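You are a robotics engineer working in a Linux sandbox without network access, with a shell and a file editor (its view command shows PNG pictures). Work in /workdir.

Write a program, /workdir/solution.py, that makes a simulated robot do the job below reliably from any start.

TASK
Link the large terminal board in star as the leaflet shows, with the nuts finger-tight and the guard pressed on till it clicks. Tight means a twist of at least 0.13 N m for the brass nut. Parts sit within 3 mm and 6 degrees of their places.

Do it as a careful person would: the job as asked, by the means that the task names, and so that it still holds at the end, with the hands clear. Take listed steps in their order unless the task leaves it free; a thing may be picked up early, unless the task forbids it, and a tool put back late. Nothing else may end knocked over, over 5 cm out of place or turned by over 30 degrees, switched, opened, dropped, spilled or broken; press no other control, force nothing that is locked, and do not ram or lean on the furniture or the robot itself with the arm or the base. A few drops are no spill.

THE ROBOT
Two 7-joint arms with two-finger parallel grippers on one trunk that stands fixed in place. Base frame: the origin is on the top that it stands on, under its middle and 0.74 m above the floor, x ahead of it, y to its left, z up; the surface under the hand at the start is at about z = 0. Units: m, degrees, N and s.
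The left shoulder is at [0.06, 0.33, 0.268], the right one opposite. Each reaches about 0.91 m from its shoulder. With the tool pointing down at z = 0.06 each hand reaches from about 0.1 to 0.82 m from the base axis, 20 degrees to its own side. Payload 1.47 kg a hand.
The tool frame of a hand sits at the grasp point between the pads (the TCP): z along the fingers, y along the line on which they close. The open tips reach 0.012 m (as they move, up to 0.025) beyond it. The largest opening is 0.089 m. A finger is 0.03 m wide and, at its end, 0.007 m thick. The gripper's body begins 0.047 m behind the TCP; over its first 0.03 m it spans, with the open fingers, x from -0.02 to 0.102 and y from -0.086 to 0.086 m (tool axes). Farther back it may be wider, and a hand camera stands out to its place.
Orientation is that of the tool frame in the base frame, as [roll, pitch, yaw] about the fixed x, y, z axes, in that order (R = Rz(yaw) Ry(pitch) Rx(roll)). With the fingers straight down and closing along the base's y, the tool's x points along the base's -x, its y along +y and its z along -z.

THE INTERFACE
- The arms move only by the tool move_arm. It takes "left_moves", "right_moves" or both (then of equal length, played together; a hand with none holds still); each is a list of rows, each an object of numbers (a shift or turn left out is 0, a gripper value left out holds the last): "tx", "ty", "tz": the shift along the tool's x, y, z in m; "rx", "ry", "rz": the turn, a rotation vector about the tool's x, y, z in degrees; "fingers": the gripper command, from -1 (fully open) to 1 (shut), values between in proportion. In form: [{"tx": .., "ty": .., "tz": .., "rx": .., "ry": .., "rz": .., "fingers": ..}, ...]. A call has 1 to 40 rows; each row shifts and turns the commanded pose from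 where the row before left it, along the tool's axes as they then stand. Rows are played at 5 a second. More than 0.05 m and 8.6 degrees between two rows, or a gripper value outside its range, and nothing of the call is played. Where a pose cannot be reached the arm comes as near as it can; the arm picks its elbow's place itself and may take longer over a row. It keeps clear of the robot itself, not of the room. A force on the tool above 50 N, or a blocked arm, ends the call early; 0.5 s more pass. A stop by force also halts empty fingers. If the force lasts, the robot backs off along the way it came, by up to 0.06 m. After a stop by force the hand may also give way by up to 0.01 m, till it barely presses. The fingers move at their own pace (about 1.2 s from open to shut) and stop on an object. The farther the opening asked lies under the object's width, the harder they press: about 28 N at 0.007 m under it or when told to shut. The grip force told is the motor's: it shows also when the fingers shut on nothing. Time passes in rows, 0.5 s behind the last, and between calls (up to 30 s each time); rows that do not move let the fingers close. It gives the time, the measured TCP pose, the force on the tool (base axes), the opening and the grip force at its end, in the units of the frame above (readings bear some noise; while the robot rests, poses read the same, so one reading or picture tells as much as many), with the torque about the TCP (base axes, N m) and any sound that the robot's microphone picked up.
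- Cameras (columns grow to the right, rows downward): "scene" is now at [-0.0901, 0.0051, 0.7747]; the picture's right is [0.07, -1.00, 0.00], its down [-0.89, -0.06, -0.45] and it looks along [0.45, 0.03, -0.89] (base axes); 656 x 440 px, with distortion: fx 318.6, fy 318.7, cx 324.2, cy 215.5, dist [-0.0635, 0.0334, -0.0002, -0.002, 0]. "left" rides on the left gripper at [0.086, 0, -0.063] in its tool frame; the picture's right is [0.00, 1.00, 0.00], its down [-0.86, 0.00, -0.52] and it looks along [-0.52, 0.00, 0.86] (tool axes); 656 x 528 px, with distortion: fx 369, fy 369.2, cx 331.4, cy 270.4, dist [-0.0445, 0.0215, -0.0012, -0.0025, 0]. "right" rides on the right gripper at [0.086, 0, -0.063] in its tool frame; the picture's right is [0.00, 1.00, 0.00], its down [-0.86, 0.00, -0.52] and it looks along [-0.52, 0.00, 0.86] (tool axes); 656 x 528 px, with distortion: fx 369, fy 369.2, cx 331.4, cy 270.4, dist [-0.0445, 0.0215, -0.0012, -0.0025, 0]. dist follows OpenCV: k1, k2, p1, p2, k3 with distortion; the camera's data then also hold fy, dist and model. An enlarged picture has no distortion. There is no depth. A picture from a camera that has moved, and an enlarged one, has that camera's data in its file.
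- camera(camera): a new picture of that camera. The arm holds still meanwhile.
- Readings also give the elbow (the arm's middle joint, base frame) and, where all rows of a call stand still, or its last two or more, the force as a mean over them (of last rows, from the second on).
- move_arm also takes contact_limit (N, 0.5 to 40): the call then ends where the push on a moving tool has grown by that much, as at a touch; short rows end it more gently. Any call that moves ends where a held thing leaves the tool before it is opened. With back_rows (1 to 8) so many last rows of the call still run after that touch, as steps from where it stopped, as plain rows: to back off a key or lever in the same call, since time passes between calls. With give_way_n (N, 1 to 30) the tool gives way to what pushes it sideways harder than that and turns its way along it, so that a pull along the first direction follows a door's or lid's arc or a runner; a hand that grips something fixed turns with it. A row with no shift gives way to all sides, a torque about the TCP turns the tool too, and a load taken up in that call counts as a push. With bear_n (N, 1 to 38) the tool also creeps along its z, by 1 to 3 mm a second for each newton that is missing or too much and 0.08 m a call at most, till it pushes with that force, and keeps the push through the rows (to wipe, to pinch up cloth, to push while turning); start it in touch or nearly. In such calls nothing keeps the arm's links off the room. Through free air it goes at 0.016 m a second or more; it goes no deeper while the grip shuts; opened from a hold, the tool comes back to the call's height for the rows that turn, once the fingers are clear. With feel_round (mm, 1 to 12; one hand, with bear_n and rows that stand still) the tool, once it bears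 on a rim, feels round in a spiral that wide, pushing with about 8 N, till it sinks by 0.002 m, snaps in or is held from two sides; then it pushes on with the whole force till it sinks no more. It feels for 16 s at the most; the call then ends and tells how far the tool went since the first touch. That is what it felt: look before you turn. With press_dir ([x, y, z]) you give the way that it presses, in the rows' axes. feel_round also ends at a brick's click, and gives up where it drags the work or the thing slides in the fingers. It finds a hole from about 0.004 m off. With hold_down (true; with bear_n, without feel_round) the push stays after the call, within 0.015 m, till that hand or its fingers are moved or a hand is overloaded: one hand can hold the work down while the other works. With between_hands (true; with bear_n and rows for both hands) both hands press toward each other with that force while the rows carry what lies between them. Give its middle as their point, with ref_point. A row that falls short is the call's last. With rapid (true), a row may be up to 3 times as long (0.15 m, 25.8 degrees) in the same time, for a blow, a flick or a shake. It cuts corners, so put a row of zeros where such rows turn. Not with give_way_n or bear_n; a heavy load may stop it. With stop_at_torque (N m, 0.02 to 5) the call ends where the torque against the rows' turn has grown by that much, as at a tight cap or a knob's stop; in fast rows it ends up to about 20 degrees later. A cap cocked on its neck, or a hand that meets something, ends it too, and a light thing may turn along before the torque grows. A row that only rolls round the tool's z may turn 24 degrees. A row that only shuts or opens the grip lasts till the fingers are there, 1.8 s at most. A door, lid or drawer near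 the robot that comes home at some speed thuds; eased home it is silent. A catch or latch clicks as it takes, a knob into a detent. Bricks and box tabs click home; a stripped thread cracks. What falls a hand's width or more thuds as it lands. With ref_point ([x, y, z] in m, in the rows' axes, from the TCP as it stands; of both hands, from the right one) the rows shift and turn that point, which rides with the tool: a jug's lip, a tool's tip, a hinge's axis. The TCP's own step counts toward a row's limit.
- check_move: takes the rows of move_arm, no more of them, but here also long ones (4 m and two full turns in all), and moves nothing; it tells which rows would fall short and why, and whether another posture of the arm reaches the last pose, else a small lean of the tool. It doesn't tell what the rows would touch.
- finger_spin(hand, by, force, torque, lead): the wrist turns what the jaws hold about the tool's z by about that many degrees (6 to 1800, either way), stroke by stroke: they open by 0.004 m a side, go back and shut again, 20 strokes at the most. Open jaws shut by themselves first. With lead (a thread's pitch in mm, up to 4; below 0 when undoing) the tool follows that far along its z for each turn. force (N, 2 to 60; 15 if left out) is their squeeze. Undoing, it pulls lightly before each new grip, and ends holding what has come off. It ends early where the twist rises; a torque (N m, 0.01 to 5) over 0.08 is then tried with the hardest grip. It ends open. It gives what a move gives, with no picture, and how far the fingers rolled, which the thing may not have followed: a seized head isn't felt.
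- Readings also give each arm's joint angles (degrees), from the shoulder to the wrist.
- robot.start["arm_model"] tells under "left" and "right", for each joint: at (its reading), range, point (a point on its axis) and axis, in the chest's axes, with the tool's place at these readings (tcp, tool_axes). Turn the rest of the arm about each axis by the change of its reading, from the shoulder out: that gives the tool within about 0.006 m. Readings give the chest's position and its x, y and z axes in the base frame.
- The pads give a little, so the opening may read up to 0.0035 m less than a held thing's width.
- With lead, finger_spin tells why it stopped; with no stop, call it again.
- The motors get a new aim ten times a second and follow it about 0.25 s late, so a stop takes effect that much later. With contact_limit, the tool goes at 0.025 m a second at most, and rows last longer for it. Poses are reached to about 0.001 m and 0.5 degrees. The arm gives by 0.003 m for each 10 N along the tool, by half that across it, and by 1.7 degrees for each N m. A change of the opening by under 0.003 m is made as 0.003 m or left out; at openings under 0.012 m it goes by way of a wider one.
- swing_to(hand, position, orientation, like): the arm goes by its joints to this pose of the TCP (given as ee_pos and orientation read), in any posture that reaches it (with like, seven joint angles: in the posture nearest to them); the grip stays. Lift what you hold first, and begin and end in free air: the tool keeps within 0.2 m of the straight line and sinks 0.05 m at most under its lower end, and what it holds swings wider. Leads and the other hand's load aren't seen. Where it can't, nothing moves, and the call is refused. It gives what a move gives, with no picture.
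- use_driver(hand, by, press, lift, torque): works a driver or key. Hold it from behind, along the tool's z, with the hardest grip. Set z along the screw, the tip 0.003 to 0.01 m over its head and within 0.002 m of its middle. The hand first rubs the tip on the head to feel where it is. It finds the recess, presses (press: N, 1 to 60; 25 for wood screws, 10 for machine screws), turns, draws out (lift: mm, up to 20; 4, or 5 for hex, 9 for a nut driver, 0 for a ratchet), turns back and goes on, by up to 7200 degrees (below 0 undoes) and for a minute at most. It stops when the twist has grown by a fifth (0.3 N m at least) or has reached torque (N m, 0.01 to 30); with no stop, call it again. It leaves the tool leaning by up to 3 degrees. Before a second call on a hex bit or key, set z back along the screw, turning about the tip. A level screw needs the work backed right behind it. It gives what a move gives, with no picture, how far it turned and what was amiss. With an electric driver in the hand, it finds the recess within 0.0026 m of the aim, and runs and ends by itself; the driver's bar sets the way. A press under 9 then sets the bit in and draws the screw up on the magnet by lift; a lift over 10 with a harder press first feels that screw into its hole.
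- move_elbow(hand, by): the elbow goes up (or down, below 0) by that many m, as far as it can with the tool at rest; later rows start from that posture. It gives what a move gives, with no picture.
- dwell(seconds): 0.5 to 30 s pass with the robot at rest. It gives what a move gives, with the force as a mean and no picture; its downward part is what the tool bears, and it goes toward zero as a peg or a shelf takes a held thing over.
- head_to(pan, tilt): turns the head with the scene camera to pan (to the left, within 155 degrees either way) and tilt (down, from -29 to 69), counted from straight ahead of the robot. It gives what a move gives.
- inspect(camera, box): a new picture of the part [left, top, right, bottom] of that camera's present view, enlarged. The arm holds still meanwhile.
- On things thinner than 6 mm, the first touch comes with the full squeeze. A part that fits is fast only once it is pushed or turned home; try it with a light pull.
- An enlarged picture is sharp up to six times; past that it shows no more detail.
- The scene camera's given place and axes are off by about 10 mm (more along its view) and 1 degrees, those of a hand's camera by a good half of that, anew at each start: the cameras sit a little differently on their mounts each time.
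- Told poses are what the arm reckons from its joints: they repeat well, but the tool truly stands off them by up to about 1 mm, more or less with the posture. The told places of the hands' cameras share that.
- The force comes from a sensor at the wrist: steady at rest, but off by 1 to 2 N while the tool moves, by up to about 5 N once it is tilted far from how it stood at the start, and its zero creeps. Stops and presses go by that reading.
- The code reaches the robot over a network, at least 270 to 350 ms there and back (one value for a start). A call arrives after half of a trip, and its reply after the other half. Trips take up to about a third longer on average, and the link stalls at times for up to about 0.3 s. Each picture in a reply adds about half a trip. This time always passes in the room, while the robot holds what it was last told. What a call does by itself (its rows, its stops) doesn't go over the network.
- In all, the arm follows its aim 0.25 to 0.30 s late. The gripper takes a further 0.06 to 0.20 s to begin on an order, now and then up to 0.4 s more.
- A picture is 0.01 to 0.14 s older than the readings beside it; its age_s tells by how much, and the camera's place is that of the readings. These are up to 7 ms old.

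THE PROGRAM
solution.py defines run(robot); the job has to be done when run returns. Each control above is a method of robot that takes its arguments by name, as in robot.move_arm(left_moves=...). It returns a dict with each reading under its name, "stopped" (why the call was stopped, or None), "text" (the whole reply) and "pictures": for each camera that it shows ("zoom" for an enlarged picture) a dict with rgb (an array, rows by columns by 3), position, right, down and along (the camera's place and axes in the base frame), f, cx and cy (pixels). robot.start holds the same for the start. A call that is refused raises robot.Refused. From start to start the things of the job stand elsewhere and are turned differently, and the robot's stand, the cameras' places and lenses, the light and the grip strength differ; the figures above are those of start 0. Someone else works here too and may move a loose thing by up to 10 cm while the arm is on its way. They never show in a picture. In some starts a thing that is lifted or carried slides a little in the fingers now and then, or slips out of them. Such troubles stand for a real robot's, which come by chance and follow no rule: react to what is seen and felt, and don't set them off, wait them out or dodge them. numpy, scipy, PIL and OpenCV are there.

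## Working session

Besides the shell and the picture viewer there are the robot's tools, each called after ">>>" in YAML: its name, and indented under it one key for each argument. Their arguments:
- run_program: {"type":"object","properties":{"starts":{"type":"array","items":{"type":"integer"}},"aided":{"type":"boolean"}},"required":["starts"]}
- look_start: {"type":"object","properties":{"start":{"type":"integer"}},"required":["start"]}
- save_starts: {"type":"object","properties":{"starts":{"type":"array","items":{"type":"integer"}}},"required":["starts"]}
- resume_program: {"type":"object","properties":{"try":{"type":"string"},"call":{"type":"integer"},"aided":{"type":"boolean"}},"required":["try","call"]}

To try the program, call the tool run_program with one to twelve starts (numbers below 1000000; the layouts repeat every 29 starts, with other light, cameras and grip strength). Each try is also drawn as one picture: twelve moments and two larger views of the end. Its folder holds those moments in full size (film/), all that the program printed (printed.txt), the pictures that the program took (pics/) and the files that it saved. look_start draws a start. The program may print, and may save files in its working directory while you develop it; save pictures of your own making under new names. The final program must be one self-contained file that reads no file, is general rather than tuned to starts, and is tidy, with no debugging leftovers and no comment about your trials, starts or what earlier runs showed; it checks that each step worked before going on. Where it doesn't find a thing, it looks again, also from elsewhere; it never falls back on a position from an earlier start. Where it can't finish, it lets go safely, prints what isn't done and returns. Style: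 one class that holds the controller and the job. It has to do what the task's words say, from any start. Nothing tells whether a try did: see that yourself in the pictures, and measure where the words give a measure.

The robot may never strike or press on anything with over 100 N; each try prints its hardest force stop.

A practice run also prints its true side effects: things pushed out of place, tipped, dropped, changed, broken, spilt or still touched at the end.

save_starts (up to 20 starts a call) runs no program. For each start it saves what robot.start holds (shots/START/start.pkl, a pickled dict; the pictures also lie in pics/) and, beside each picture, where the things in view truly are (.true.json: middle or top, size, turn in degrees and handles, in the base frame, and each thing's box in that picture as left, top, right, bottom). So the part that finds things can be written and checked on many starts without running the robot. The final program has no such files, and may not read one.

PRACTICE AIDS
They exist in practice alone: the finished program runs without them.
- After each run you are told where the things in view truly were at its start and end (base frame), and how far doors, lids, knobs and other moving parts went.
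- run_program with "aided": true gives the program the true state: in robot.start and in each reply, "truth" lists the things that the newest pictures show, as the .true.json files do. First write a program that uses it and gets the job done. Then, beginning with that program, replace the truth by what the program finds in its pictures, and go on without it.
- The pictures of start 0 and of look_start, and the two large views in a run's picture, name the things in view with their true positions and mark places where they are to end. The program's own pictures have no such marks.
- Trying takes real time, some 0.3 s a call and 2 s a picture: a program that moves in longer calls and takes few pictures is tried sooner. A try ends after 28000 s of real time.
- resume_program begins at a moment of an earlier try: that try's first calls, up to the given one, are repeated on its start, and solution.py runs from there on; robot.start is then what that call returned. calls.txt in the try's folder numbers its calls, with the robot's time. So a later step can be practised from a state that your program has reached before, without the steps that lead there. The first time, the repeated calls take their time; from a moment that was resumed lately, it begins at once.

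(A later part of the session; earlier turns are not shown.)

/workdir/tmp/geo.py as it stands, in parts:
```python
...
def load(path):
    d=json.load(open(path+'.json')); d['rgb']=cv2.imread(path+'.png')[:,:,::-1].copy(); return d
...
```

>>> run_program:
  starts: [9,21,16,27,10,4]
  aided: true

```text
start 9: the program ran to its end; ended at 90 s after 67 calls; force stops 0; side effects: none; picture: runs/011_start9/film.png
truly, at the start (base frame, m): star link middle [0.19, 0.21, 0.018], turned 0.0 degrees; phase barrier middle [0.145, -0.202, 0.03], turned -90.0 degrees; phase barrier middle [0.145, -0.258, 0.03], turned -90.0 degrees; brass nut middle [0.294, 0.277, 0.005], turned -85.0 degrees; brass nut middle [0.322, 0.164, 0.005], turned 100.0 degrees; brass nut middle [0.204, 0.318, 0.005], turned 70.0 degrees; finger guard middle [0.039, -0.151, 0.016], turned -152.0 degrees; leaflet middle [0.508, 0.113, 0.133], turned -89.0 degrees
truly, at the end (base frame, m): star link middle [0.19, 0.21, 0.018], turned 0.0 degrees; phase barrier middle [0.145, -0.202, 0.03], turned -90.0 degrees; phase barrier middle [0.145, -0.258, 0.03], turned -90.0 degrees; brass nut middle [0.294, 0.277, 0.005], turned -85.0 degrees; brass nut middle [0.322, 0.164, 0.005], turned 100.0 degrees; brass nut middle [0.204, 0.318, 0.005], turned 70.0 degrees; finger guard middle [0.039, -0.151, 0.016], turned -152.0 degrees
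ow 4: the arm would meet the other arm; short by 0.044 m and 15.0 degrees; no)
nut25 right yaw 154 lean 0 tw -108 rw 599 n 5 right : row 3, 4, 5 (row 3: the arm would meet the other arm; short by 0.031 m and 3.0 degrees; no; it does with the tool turned by [7.0, 14.0, 0.0] degrees about the base axes)
nut25 right yaw 214 lean 0 tw -48 rw 599 n 5 right : row 3, 4, 5 (row 3: the arm would meet the other arm; short by 0.058 m and 1.0 degrees; no)
nut25 right yaw 274 lean 0 tw 12 rw 599 n 5 right : row 3, 4, 5 (row 3: the arm would meet the other arm; short by 0.027 m and 3.0 degrees; no)
link13 right yaw 0 lean 0 tw 102 rw 604 n 5 right : row 4, 5 (row 4: the arm would meet the other arm; short by 0.029 m and 0.0 degrees; another posture ok)
link13 right yaw 180 lean 0 tw -78 rw 604 n 5 every row is in reach
bar9 right yaw 0 lean 35 tw 144 rw 253 n 5 right : row 5 (row 5: the arm would meet the robot's body; short by 0.004 m and 0.0 degrees; no; it does with the tool turned by [-12.0, 0.0, 9.0] degrees about the base axes)
bar9 right yaw 0 lean 42 tw 145 rw 278 n 5 every row is in reach
bar9 right yaw 180 lean -35 tw -36 rw 253 n 4 right : row 4 (row 4: the arm would meet the robot's body; short by 0.005 m and 0.0 degrees; no; it does with the tool turned by [-9.0, -11.0, 6.0] degrees about the base axes)
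bar9 right yaw 180 lean -42 tw -35 rw 278 n 4 every row is in reach
bar9+ right yaw 0 lean 28 tw 145 rw 233 n 5 every row is in reach
bar9+ right yaw 180 lean -28 tw -35 rw 233 n 4 every row is in reach
bar9n right yaw 0 lean 0 tw 124 rw 154 n 5 right : row 5 (row 5: joint 2, 4 at its end (1 is at the shoulder); short by 0.018 m and 0.0 degrees; another posture ok)
bar9n right yaw 0 lean 15 tw 126 rw 202 n 5 every row is in reach
bar9n right yaw 180 lean 0 tw -56 rw 154 n 4 right : row 4 (row 4: joint 2, 4 at its end (1 is at the shoulder); short by 0.018 m and 0.0 degrees; another posture ok)
bar9n right yaw 180 lean -15 tw -54 rw 202 n 4 every row is in reach
goto right [209.  -1. 166. -14.   0.  -0.] None [63.8, -16.1, 1.8, 144.4, 0.6, 51.8, -100.4] 73.2
goto right [ 210.    0.  166. -114.    0.   -0.] None [49.6, -16.5, 15.4, 144.2, 5.9, 51.9, -4.9] 77.6
goto right [210.   0. 165. 146.   0.  -0.] None [37.3, -17.9, 27.4, 144.2, 10.3, 52.2, 91.6] 82.0
goto right [ 184.  -40.  125. -155.    0.    0.] None [48.9, -22.3, 18.6, 156.3, 9.5, 45.2, 34.2] 85.4
goto right [  43. -153.  116. -149.   -0.   -0.] None [75.7, -67.6, 25.8, 179.0, 25.7, 68.5, 44.9] 88.8

start 21: the program ran to its end; ended at 96 s after 47 calls; force stops 0; side effects: none; picture: runs/011_start21/film.png
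truly, at the start (base frame, m): star link middle [0.24, 0.11, 0.018], turned 0.0 degrees; phase barrier middle [0.195, -0.302, 0.03], turned -90.0 degrees; phase barrier middle [0.195, -0.358, 0.03], turned -90.0 degrees; brass nut middle [0.128, 0.01, 0.005], turned -172.0 degrees; brass nut middle [0.355, 0.165, 0.005], turned 118.0 degrees; brass nut middle [0.262, 0.065, 0.005], turned 128.0 degrees; finger guard middle [0.388, -0.322, 0.016], turned 31.0 degrees; leaflet middle [0.591, -0.167, 0.133], turned -81.0 degrees
truly, at the end (base frame, m): star link middle [0.24, 0.11, 0.018], turned 0.0 degrees; phase barrier middle [0.195, -0.302, 0.03], turned -90.0 degrees; brass nut middle [0.128, 0.01, 0.005], turned -172.0 degrees; brass nut middle [0.355, 0.165, 0.005], turned 118.0 degrees; brass nut middle [0.262, 0.065, 0.005], turned 128.0 degrees; finger guard middle [0.388, -0.322, 0.016], turned 31.0 degrees; leaflet middle [0.591, -0.167, 0.133], turned -81.0 degrees
swing left [ 159.  728.  360. -104.    0.   -0.] None [70.9, 15.1, -151.8, 108.9, 7.0, 84.4, -6.6] 7.2
swing right [ 159. -728.  360.  104.   -0.   -0.] None [70.3, 15.0, -151.4, 108.7, 7.3, 84.7, -6.5] 14.7
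swing left [341. 199. 360. 155.   0.  -0.] None [24.4, -32.2, 0.6, 124.7, 0.1, 87.5, -0.2] 21.8
goto left [ 259. -101.  166.   15.    0.    0.] None [54.9, 5.2, 10.4, 121.5, -0.9, 53.6, -99.2] 26.8
goto left [ 261. -100.  165.  115.    0.    0.] None [56.9, 4.8, 8.2, 122.2, -0.8, 52.7, 0.4] 31.4
goto left [ 260. -100.  165. -145.    0.    0.] None [59.3, 5.0, 6.1, 122.0, -1.0, 53.0, 101.0] 36.0
goto left [235. -60. 125. 155.  -0.   0.] None [57.2, 0.6, 8.4, 134.5, 0.4, 45.1, 40.4] 39.6
goto left [ 244.  107.  119. -177.    0.    0.] None [52.3, -26.6, -1.9, 161.8, -1.4, 44.7, 54.1] 43.7
goto left [131.   8. 105.  85.  -0.  -0.] None [82.6, -15.0, -5.1, 155.0, -2.3, 40.1, -15.4] 48.9
goto left [359. 162. 103.  75.   0.   0.] None [68.3, -15.5, -40.3, 152.3, -15.0, 40.8, -64.7] 53.9
goto left [265.  62. 106. 145.   0.  -0.] None [62.6, -13.9, -10.3, 153.7, -4.0, 40.0, 21.0] 59.1
swing left [ 159.  727.  361. -104.   -0.    0.] None [71.2, 15.1, -152.0, 108.7, 7.0, 84.7, -6.3] 67.6
swing right [ 341. -199.  360. -155.    0.    0.] None [24.3, -32.3, 0.6, 124.7, 0.2, 87.5, 0.0] 71.7
goto right [ 260. -100.  164.  -31.    0.   -0.] None [58.2, -28.7, -9.1, 154.3, -5.1, 54.4, -96.1] 76.2
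goto right [ 259. -100.  165. -131.    0.   -0.] None [38.4, -29.1, 10.5, 154.6, 6.4, 54.2, -4.9] 80.8
goto right [ 260. -100.  165.  129.    0.   -0.] None [20.0, -32.1, 28.2, 154.0, 17.5, 56.2, 85.2] 85.4
goto right [ 234. -140.  125. -171.    0.   -0.] None [34.3, -36.9, 14.4, 166.5, 11.5, 49.7, 29.7] 89.1
goto right [ 392. -323.  117.   34.    0.   -0.] None [-22.7, -17.9, 24.6, 153.7, 10.7, 43.3, 139.0] 95.5

start 16: the program ran to its end; ended at 94 s after 53 calls; force stops 0; side effects: none; picture: runs/011_start16/film.png
truly, at the start (base frame, m): star link middle [0.34, 0.06, 0.018], turned 0.0 degrees; phase barrier middle [0.295, -0.352, 0.03], turned -90.0 degrees; phase barrier middle [0.295, -0.408, 0.03], turned -90.0 degrees; brass nut middle [0.302, 0.114, 0.005], turned -166.0 degrees; brass nut middle [0.188, 0.09, 0.005], turned -164.0 degrees; brass nut middle [0.483, -0.117, 0.005], turned 30.0 degrees; finger guard middle [0.452, -0.361, 0.016], turned -167.0 degrees
truly, at the end (base frame, m): star link middle [0.34, 0.06, 0.018], turned 0.0 degrees; phase barrier middle [0.295, -0.352, 0.03], turned -90.0 degrees; phase barrier middle [0.295, -0.408, 0.03], turned -90.0 degrees; brass nut middle [0.302, 0.114, 0.005], turned -166.0 degrees; brass nut middle [0.188, 0.09, 0.005], turned -164.0 degrees; brass nut middle [0.483, -0.117, 0.005], turned 30.0 degrees; finger guard middle [0.452, -0.361, 0.016], turned -167.0 degrees; leaflet middle [0.727, -0.187, 0.133], turned -91.0 degrees
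swing left [ 159.  728.  360. -104.    0.   -0.] None [70.6, 15.1, -151.5, 108.8, 7.1, 84.6, -6.3] 6.1
swing right [ 159. -728.  360.  104.    0.   -0.] None [71.6, 15.1, -152.5, 109.0, 7.1, 84.4, -6.4] 12.7
swing left [341. 198. 360. 155.   0.  -0.] None [24.7, -32.2, 0.3, 124.6, 0.1, 87.5, 0.1] 19.3
goto left [ 359. -150.  165.   22.    0.   -0.] None [46.4, 21.9, 13.2, 99.5, -5.3, 59.2, -96.6] 23.9
goto left [ 359. -150.  165.  122.    0.   -0.] None [60.0, 21.3, -2.1, 99.6, 0.6, 59.0, -0.4] 28.3
goto left [ 361. -150.  165. -138.   -0.   -0.] None [70.2, 22.3, -14.3, 99.1, 6.4, 59.6, 95.8] 32.7
goto left [ 335. -110.  124.  162.    0.   -0.] None [66.3, 16.4, -8.8, 114.2, 3.1, 49.7, 37.9] 36.1
goto left [ 344.   58.  118. -177.    0.    0.] None [58.1, -5.0, -14.2, 142.3, -1.9, 42.4, 48.4] 39.2
goto left [304. 112. 105. 151.  -0.   0.] None [60.9, -16.3, -20.0, 155.3, -8.4, 40.5, 18.9] 42.5
goto left [191.  88. 105.  93.  -0.   0.] None [78.4, -28.7, -18.9, 164.7, -13.1, 43.6, -15.7] 47.1
goto left [ 487. -119.  107.   47.    0.   -0.] None [66.7, 38.6, -26.7, 87.0, 19.4, 58.7, -97.7] 52.3
swing left [ 159.  728.  360. -104.    0.    0.] None [71.2, 15.0, -152.1, 108.8, 7.1, 84.5, -6.6] 61.3
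swing right [ 341. -199.  360. -155.    0.    0.] None [24.3, -32.2, 0.7, 124.6, 0.0, 87.6, -0.1] 65.5
goto right [ 359. -149.  166.  -49.    0.    0.] None [46.5, -19.3, -15.1, 146.6, -6.0, 52.2, -95.3] 69.6
goto right [ 360. -150.  165. -149.    0.   -0.] None [30.5, -18.6, 0.4, 146.7, 0.3, 51.8, 0.0] 74.0
goto right [ 360. -150.  166.  111.    0.   -0.] None [17.6, -19.2, 13.0, 146.7, 5.4, 52.0, 95.6] 78.3
goto right [ 336. -190.  125.  171.   -0.    0.] None [25.5, -22.4, 1.7, 157.3, 0.5, 45.4, 35.7] 81.7
goto right [ 298. -354.  140. -177.    0.   -0.] None [11.6, -45.2, -19.0, 167.5, -15.6, 57.1, 3.5] 84.8
goto right [ 298. -410.  140. -177.    0.   -0.] None [6.8, -43.6, -27.1, 165.1, -21.6, 57.2, -4.4] 87.3
goto right [ 456. -363.  117.   16.    0.   -1.] None [-12.7, -4.0, 8.1, 141.6, 0.1, 42.2, 159.5] 93.6

start 27: the program ran to its end; ended at 88 s after 49 calls; force stops 0; side effects: none; picture: runs/011_start27/film.png
truly, at the start (base frame, m): star link middle [0.29, 0.16, 0.018], turned 0.0 degrees; phase barrier middle [0.245, -0.252, 0.03], turned -90.0 degrees; phase barrier middle [0.245, -0.308, 0.03], turned -90.0 degrees; brass nut middle [0.43, 0.124, 0.005], turned 21.0 degrees; brass nut middle [0.217, 0.258, 0.005], turned -9.0 degrees; finger guard middle [0.296, -0.195, 0.016], turned -177.0 degrees; leaflet middle [0.629, 0.036, 0.133], turned -104.0 degrees
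truly, at the end (base frame, m): star link middle [0.29, 0.16, 0.018], turned 0.0 degrees; phase barrier middle [0.245, -0.252, 0.03], turned -90.0 degrees; phase barrier middle [0.245, -0.308, 0.03], turned -90.0 degrees; brass nut middle [0.43, 0.124, 0.005], turned 21.0 degrees; brass nut middle [0.217, 0.258, 0.005], turned -9.0 degrees; brass nut middle [0.09, 0.03, 0.005], turned -11.0 degrees; finger guard middle [0.296, -0.195, 0.016], turned -177.0 degrees; leaflet middle [0.629, 0.036, 0.133], turned -104.0 degrees
swing left [ 159.  728.  360. -104.    0.    0.] None [71.2, 15.0, -152.2, 108.8, 7.1, 84.5, -6.6] 6.6
swing right [ 159. -728.  360.  104.    0.    0.] None [71.0, 15.0, -151.9, 108.8, 7.1, 84.6, -6.4] 11.9
swing left [341. 199. 360. 155.  -0.  -0.] None [24.0, -32.1, 0.8, 124.5, 0.3, 87.6, -0.4] 18.6
goto left [310. -51. 165.  23.  -0.  -0.] None [51.4, 1.5, 5.4, 126.3, -0.2, 51.9, -99.9] 23.2
goto left [310. -49. 165. 123.  -0.   0.] None [50.7, 1.5, 5.7, 126.1, 0.2, 52.6, -0.3] 27.6
goto left [ 310.  -50.  165. -136.    0.   -0.] None [50.5, 1.7, 6.3, 125.8, -0.4, 52.8, 100.5] 31.9
goto left [285. -11. 125. 163.   0.   0.] None [50.2, -3.0, 6.5, 138.8, 0.3, 44.0, 39.7] 35.2
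goto left [ 294.  158.  119. -177.   -0.   -0.] None [43.7, -26.2, -7.7, 161.2, -4.9, 45.0, 43.1] 39.2
goto left [433. 123. 104.  98.   0.   0.] None [52.1, 3.0, -23.1, 136.1, 1.9, 41.1, -54.1] 43.8
goto left [220. 257. 104. 128.   0.   0.] None [40.8, -66.0, -24.2, 181.0, -24.1, 64.9, -11.1] 48.4
swing left [ 160.  728.  360. -104.   -0.   -0.] None [71.1, 15.0, -151.9, 108.9, 7.0, 84.5, -6.1] 58.0
swing right [ 341. -199.  360. -155.   -0.    0.] None [24.2, -32.1, 0.6, 124.5, 0.3, 87.7, -0.1] 62.0
goto right [310. -50. 165. -32.   0.   0.] None [53.4, -13.4, -5.2, 142.1, -1.3, 51.2, -99.1] 66.5
goto right [ 311.  -50.  164. -132.   -0.    0.] None [40.9, -13.2, 7.1, 141.9, 1.9, 51.3, -1.4] 70.9
goto right [309. -50. 166. 128.   0.  -0.] None [31.3, -14.1, 16.6, 142.0, 5.0, 51.6, 96.0] 75.3
goto right [ 285.  -90.  125. -172.    0.    0.] None [39.0, -18.3, 8.0, 153.9, 3.5, 44.3, 35.8] 78.8
goto right [ 247. -254.  139. -177.   -0.    0.] None [27.4, -56.1, -6.0, 173.4, -5.6, 62.8, 23.7] 81.9
goto right [ 248. -310.  140. -177.   -0.    0.] None [18.9, -62.3, -14.5, 174.7, -13.8, 67.5, 14.6] 84.4
goto right [ 299. -196.  116. -174.    0.    0.] None [33.2, -29.9, -4.1, 164.4, -3.3, 45.4, 25.7] 87.4

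start 10: the program ran to its end; ended at 93 s after 53 calls; force stops 0; side effects: none; picture: runs/011_start10/film.png
truly, at the start (base frame, m): star link middle [0.29, 0.21, 0.018], turned 0.0 degrees; phase barrier middle [0.245, -0.202, 0.03], turned -90.0 degrees; phase barrier middle [0.245, -0.258, 0.03], turned -90.0 degrees; brass nut middle [0.385, 0.193, 0.005], turned -134.0 degrees; brass nut middle [0.203, 0.234, 0.005], turned 72.0 degrees; brass nut middle [0.317, 0.158, 0.005], turned -78.0 degrees; finger guard middle [0.131, -0.021, 0.016], turned -146.0 degrees; leaflet middle [0.546, 0.137, 0.133], turned -89.0 degrees
truly, at the end (base frame, m): star link middle [0.29, 0.21, 0.018], turned 0.0 degrees; phase barrier middle [0.245, -0.202, 0.03], turned -90.0 degrees; phase barrier middle [0.245, -0.258, 0.03], turned -90.0 degrees; brass nut middle [0.385, 0.193, 0.005], turned -134.0 degrees; brass nut middle [0.203, 0.234, 0.005], turned 72.0 degrees; brass nut middle [0.317, 0.158, 0.005], turned -78.0 degrees; finger guard middle [0.131, -0.021, 0.016], turned -146.0 degrees
swing left [ 159.  727.  360. -104.    0.    0.] None [71.6, 15.2, -152.4, 109.1, 7.0, 84.2, -6.3] 6.0
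swing right [ 159. -728.  360.  104.   -0.    0.] None [71.0, 15.0, -151.9, 108.7, 6.9, 84.6, -6.3] 12.2
swing left [341. 199. 360. 155.   0.  -0.] None [24.5, -32.2, 0.4, 124.7, 0.1, 87.5, 0.1] 19.2
goto left [310.  -1. 166.  27.   0.   0.] None [53.3, -5.9, -0.4, 134.3, 0.2, 51.7, -100.2] 23.9
goto left [310.   0. 164. 127.   0.   0.] None [46.3, -6.1, 6.3, 134.8, 1.0, 51.0, -0.8] 28.4
goto left [ 310.    0.  166. -133.    0.    0.] None [39.4, -6.3, 13.3, 134.6, 1.5, 51.4, 98.9] 32.9
goto left [285.  40. 124. 167.  -0.   0.] None [48.3, -10.3, 3.8, 146.6, 1.1, 43.8, 38.5] 36.4
goto left [ 294.  208.  119. -177.   -0.    0.] None [34.4, -33.3, -7.7, 166.0, -5.6, 47.2, 34.7] 39.8
goto left [388. 192. 104. 123.  -0.   0.] None [45.8, -10.4, -23.4, 149.9, -6.4, 40.1, -29.6] 44.0
goto left [206. 231. 104. 149.   0.   0.] None [50.9, -66.5, -24.8, 181.2, -25.0, 65.2, 20.5] 48.6
goto left [320. 156. 105. 119.  -0.  -0.] None [75.0, -24.6, -43.4, 157.1, -24.6, 44.1, -8.6] 52.8
goto left [134. -23. 116.  37.  -0.  -0.] None [113.5, -12.8, -35.6, 148.2, -11.4, 42.9, -56.3] 58.0
swing left [ 159.  728.  360. -104.    0.    0.] None [71.0, 15.0, -152.0, 108.8, 7.2, 84.6, -6.6] 65.2
swing right [ 341. -199.  360. -155.    0.   -0.] None [24.4, -32.3, 0.5, 124.6, 0.2, 87.5, -0.3] 69.2
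goto right [309.  -0. 165. -27.   0.   0.] None [52.9, -6.0, -0.1, 134.6, 0.2, 51.5, -100.2] 73.7
goto right [ 311.    0.  164. -127.   -0.    0.] None [46.2, -5.7, 6.5, 134.3, 0.6, 51.5, -0.4] 78.2
goto right [310.   0. 165. 133.   0.   0.] None [39.8, -6.0, 12.9, 134.5, 1.8, 51.5, 98.8] 82.9
goto right [ 285.  -41.  124. -167.   -0.    0.] None [47.7, -10.3, 4.4, 146.7, 1.1, 43.7, 38.4] 86.3
goto right [ 248. -203.  140. -177.    0.   -0.] None [38.1, -47.9, -4.6, 170.0, -4.0, 57.5, 34.2] 89.6
goto right [ 247. -260.  140. -177.   -0.    0.] None [31.0, -57.4, -11.5, 173.3, -11.0, 64.2, 26.6] 92.3

start 4: the program ran to its end; ended at 91 s after 53 calls; force stops 0; side effects: none; picture: runs/011_start4/film.png
truly, at the start (base frame, m): star link middle [0.34, 0.11, 0.018], turned 0.0 degrees; phase barrier middle [0.295, -0.302, 0.03], turned -90.0 degrees; phase barrier middle [0.295, -0.358, 0.03], turned -90.0 degrees; brass nut middle [0.371, 0.182, 0.005], turned 174.0 degrees; brass nut middle [0.241, -0.031, 0.005], turned -27.0 degrees; brass nut middle [0.489, -0.022, 0.005], turned -68.0 degrees; finger guard middle [0.393, -0.305, 0.016], turned 55.0 degrees; leaflet middle [0.667, -0.051, 0.133], turned -92.0 degrees
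truly, at the end (base frame, m): star link middle [0.34, 0.11, 0.018], turned 0.0 degrees; phase barrier middle [0.295, -0.302, 0.03], turned -90.0 degrees; phase barrier middle [0.295, -0.358, 0.03], turned -90.0 degrees; brass nut middle [0.371, 0.182, 0.005], turned 174.0 degrees; brass nut middle [0.241, -0.031, 0.005], turned -27.0 degrees; brass nut middle [0.489, -0.022, 0.005], turned -68.0 degrees; finger guard middle [0.393, -0.305, 0.016], turned 55.0 degrees; leaflet middle [0.667, -0.051, 0.133], turned -92.0 degrees
swing left [ 159.  728.  360. -104.   -0.    0.] None [71.1, 14.8, -152.2, 108.6, 7.1, 84.8, -6.5] 7.1
swing right [ 158. -727.  360.  104.    0.   -0.] None [70.7, 15.2, -151.9, 109.0, 7.4, 84.5, -6.8] 13.6
swing left [341. 198. 360. 155.  -0.  -0.] None [24.1, -32.1, 0.8, 124.5, 0.2, 87.6, -0.4] 19.9
goto left [ 360. -101.  166.   25.   -0.   -0.] None [46.1, 14.0, 9.8, 110.1, -3.0, 55.9, -97.9] 24.6
goto left [360. -99. 165. 125.   0.   0.] None [53.8, 13.7, 1.4, 110.5, -0.4, 55.8, 0.4] 29.0
goto left [ 360. -101.  165. -135.   -0.    0.] None [64.6, 14.1, -10.3, 110.2, 3.3, 55.8, 97.8] 33.2
goto left [335. -59. 125. 165.  -0.  -0.] None [58.7, 9.2, -4.0, 123.9, 0.7, 47.2, 38.9] 36.5
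goto left [ 342.  108.  118. -177.   -0.    0.] None [53.1, -11.6, -15.2, 148.9, -4.2, 42.3, 44.6] 39.8
goto left [374. 180. 105. 131.  -0.   0.] None [55.7, -12.9, -31.0, 151.2, -10.1, 40.6, -15.8] 43.4
goto left [243. -34. 105. 110.   0.  -0.] None [70.9, -0.6, -7.5, 140.1, -0.5, 40.4, -6.2] 47.9
goto left [493. -25. 105.  69.   0.   0.] None [54.0, 25.9, -16.6, 104.8, 9.5, 50.7, -78.4] 52.4
swing left [ 159.  728.  361. -104.    0.    0.] None [71.4, 14.9, -152.2, 108.7, 7.0, 84.6, -6.4] 61.2
swing right [ 340. -198.  360. -155.    0.    0.] None [24.3, -32.2, 0.6, 124.7, 0.3, 87.5, -0.2] 65.2
goto right [ 360. -101.  165.  -42.    0.   -0.] None [47.7, -12.9, -10.1, 141.4, -3.0, 51.6, -97.8] 69.6
goto right [ 360. -100.  165. -143.    0.    0.] None [35.7, -12.9, 1.7, 141.6, 0.5, 51.3, -0.2] 74.0
goto right [ 360. -100.  164.  118.    0.    0.] None [27.1, -13.1, 10.0, 141.7, 3.0, 51.3, 97.5] 78.3
goto right [ 335. -140.  126.  177.    0.   -0.] None [33.3, -17.2, 1.4, 153.0, 0.8, 44.2, 36.8] 81.7
goto right [ 299. -304.  140. -177.    0.   -0.] None [20.2, -44.3, -15.1, 167.5, -12.6, 56.4, 13.0] 84.8
goto right [ 298. -360.  140. -177.   -0.    0.] None [14.0, -45.7, -22.6, 167.0, -19.1, 57.9, 5.5] 87.3
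goto right [ 396. -307.  116. -122.   -0.   -0.] None [38.0, -18.2, -34.8, 152.5, -15.2, 43.9, -42.7] 90.8
```

```bash
cd /workdir; ls runs; ls -la runs/*_start9/
```

```text
002_start1
004_start1
005_start1
006_start1
007_start1
008_start1
009_start1
010_start9
011_start10
011_start16
011_start21
011_start27
011_start4
011_start9
runs/010_start9/:
total 1404
drwxr-xr-x  4 agent agent    4096 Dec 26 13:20 .
drwxr-xr-x 16 agent agent    4096 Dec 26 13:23 ..
-rw-r--r--  1 agent agent    1887 Jan  1  1970 calls.txt
drwxr-xr-x  2 agent agent    4096 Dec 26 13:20 film
-rw-r--r--  1 agent agent 1386100 Jan  1  1970 film.png
drwxr-xr-x  2 agent agent    4096 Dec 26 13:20 pics
-rw-r--r--  1 agent agent   15528 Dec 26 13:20 printed.txt
-rw-r--r--  1 agent agent   10775 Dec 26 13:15 solution.py

runs/011_start9/:
total 22808
drwxr-xr-x  4 agent agent     4096 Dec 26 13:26 .
drwxr-xr-x 16 agent agent     4096 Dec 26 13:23 ..
-rw-r--r--  1 agent agent     1285 Jan  1  1970 calls.txt
drwxr-xr-x  2 agent agent     4096 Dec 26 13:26 film
-rw-r--r--  1 agent agent  1395385 Jan  1  1970 film.png
-rw-r--r--  1 agent agent 21911054 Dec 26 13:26 log.pkl
drwxr-xr-x  2 agent agent     4096 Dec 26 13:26 pics
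-rw-r--r--  1 agent agent     5155 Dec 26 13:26 printed.txt
-rw-r--r--  1 agent agent    12683 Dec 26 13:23 solution.py
```

```bash
cd /workdir; grep "^bar9\|^guard8" runs/011_start9/printed.txt | head -8 | cut -c1-250; python3 - <<'E'
import pickle,cv2,numpy as np
S=[9,21,16,27,10,4]
D={s:pickle.load(open(f'runs/011_start{s}/log.pkl','rb')) for s in S}
def mont(ims,cols,out,w=656,h=440):
    ims=[cv2.resize(i[:,:,::-1],(w,h),interpolation=cv2.INTER_AREA) for i in ims]
    while len(ims)%cols: ims.append(np.zeros_like(ims[0]))
    cv2.imwrite(out,np.vstack([np.hstack(ims[i:i+cols]) for i in range(0,len(ims),cols)]))
mont([D[s]['log'][0]['pic']['rgb'] for s in S],3,'tmp/a.png')
mont([e['pic']['rgb'] for s in S for e in D[s]['log'] if e['tag']=='nutzoom'],6,'tmp/b.png',328,262)
mont([e['pic']['rgb'] for s in [21,16,27] for e in D[s]['log'] if e['tag'] in('cal','star link','finger guard') and (e['cam']=='left' or e['tag']!='cal')],6,'tmp/c.png',328,264)
E
```

```text
bar9 left yaw 0 lean 0 tw -98 rw 594 n 5 left : row 3, 4, 5 (row 3: the arm would meet the other arm; short by 0.024 m and 7.0 degrees; no)
bar9 left yaw 0 lean 15 tw -99 rw 608 n 5 left : row 3, 4, 5 (row 3: the arm would meet the other arm; short by 0.011 m and 3.0 degrees; no; it does with the tool turned by [-29.0, 0.0, 8.0] degrees about the base axes)
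bar9 left yaw 0 lean -15 tw -98 rw 588 n 5 left : row 3, 4, 5 (row 3: the arm would meet the other arm; short by 0.089 m and 25.0 degrees; no)
bar9 left yaw 180 lean 0 tw 82 rw 594 n 5 left : row 3, 4, 5 (row 3: the arm would meet the other arm; short by 0.02 m and 1.0 degrees; no)
bar9 left yaw 180 lean 15 tw 82 rw 588 n 5 left : row 3, 4, 5 (row 3: the arm would meet the other arm; short by 0.069 m and 3.0 degrees; no)
bar9 left yaw 180 lean -15 tw 81 rw 608 n 5 left : row 5 (row 5: the arm would meet the robot's body; short by 0.02 m and 0.0 degrees; no; it does with the tool turned by [-29.0, 0.0, 8.0] degrees about the base axes)
guard8 left yaw 5 lean 0 tw -96 rw 620 n 5 left : row 3, 4, 5 (row 3: the arm would meet the other arm; short by 0.076 m and 21.0 degrees; no; it does with the tool turned by [-30.0, -3.0, 0.0] degrees about the base axes)
guard8 left yaw 185 lean 0 tw 84 rw 620 n 5 left : row 3, 4, 5 (row 3: the arm would meet the other arm; short by 0.011 m and 1.0 degrees; another posture ok)
```

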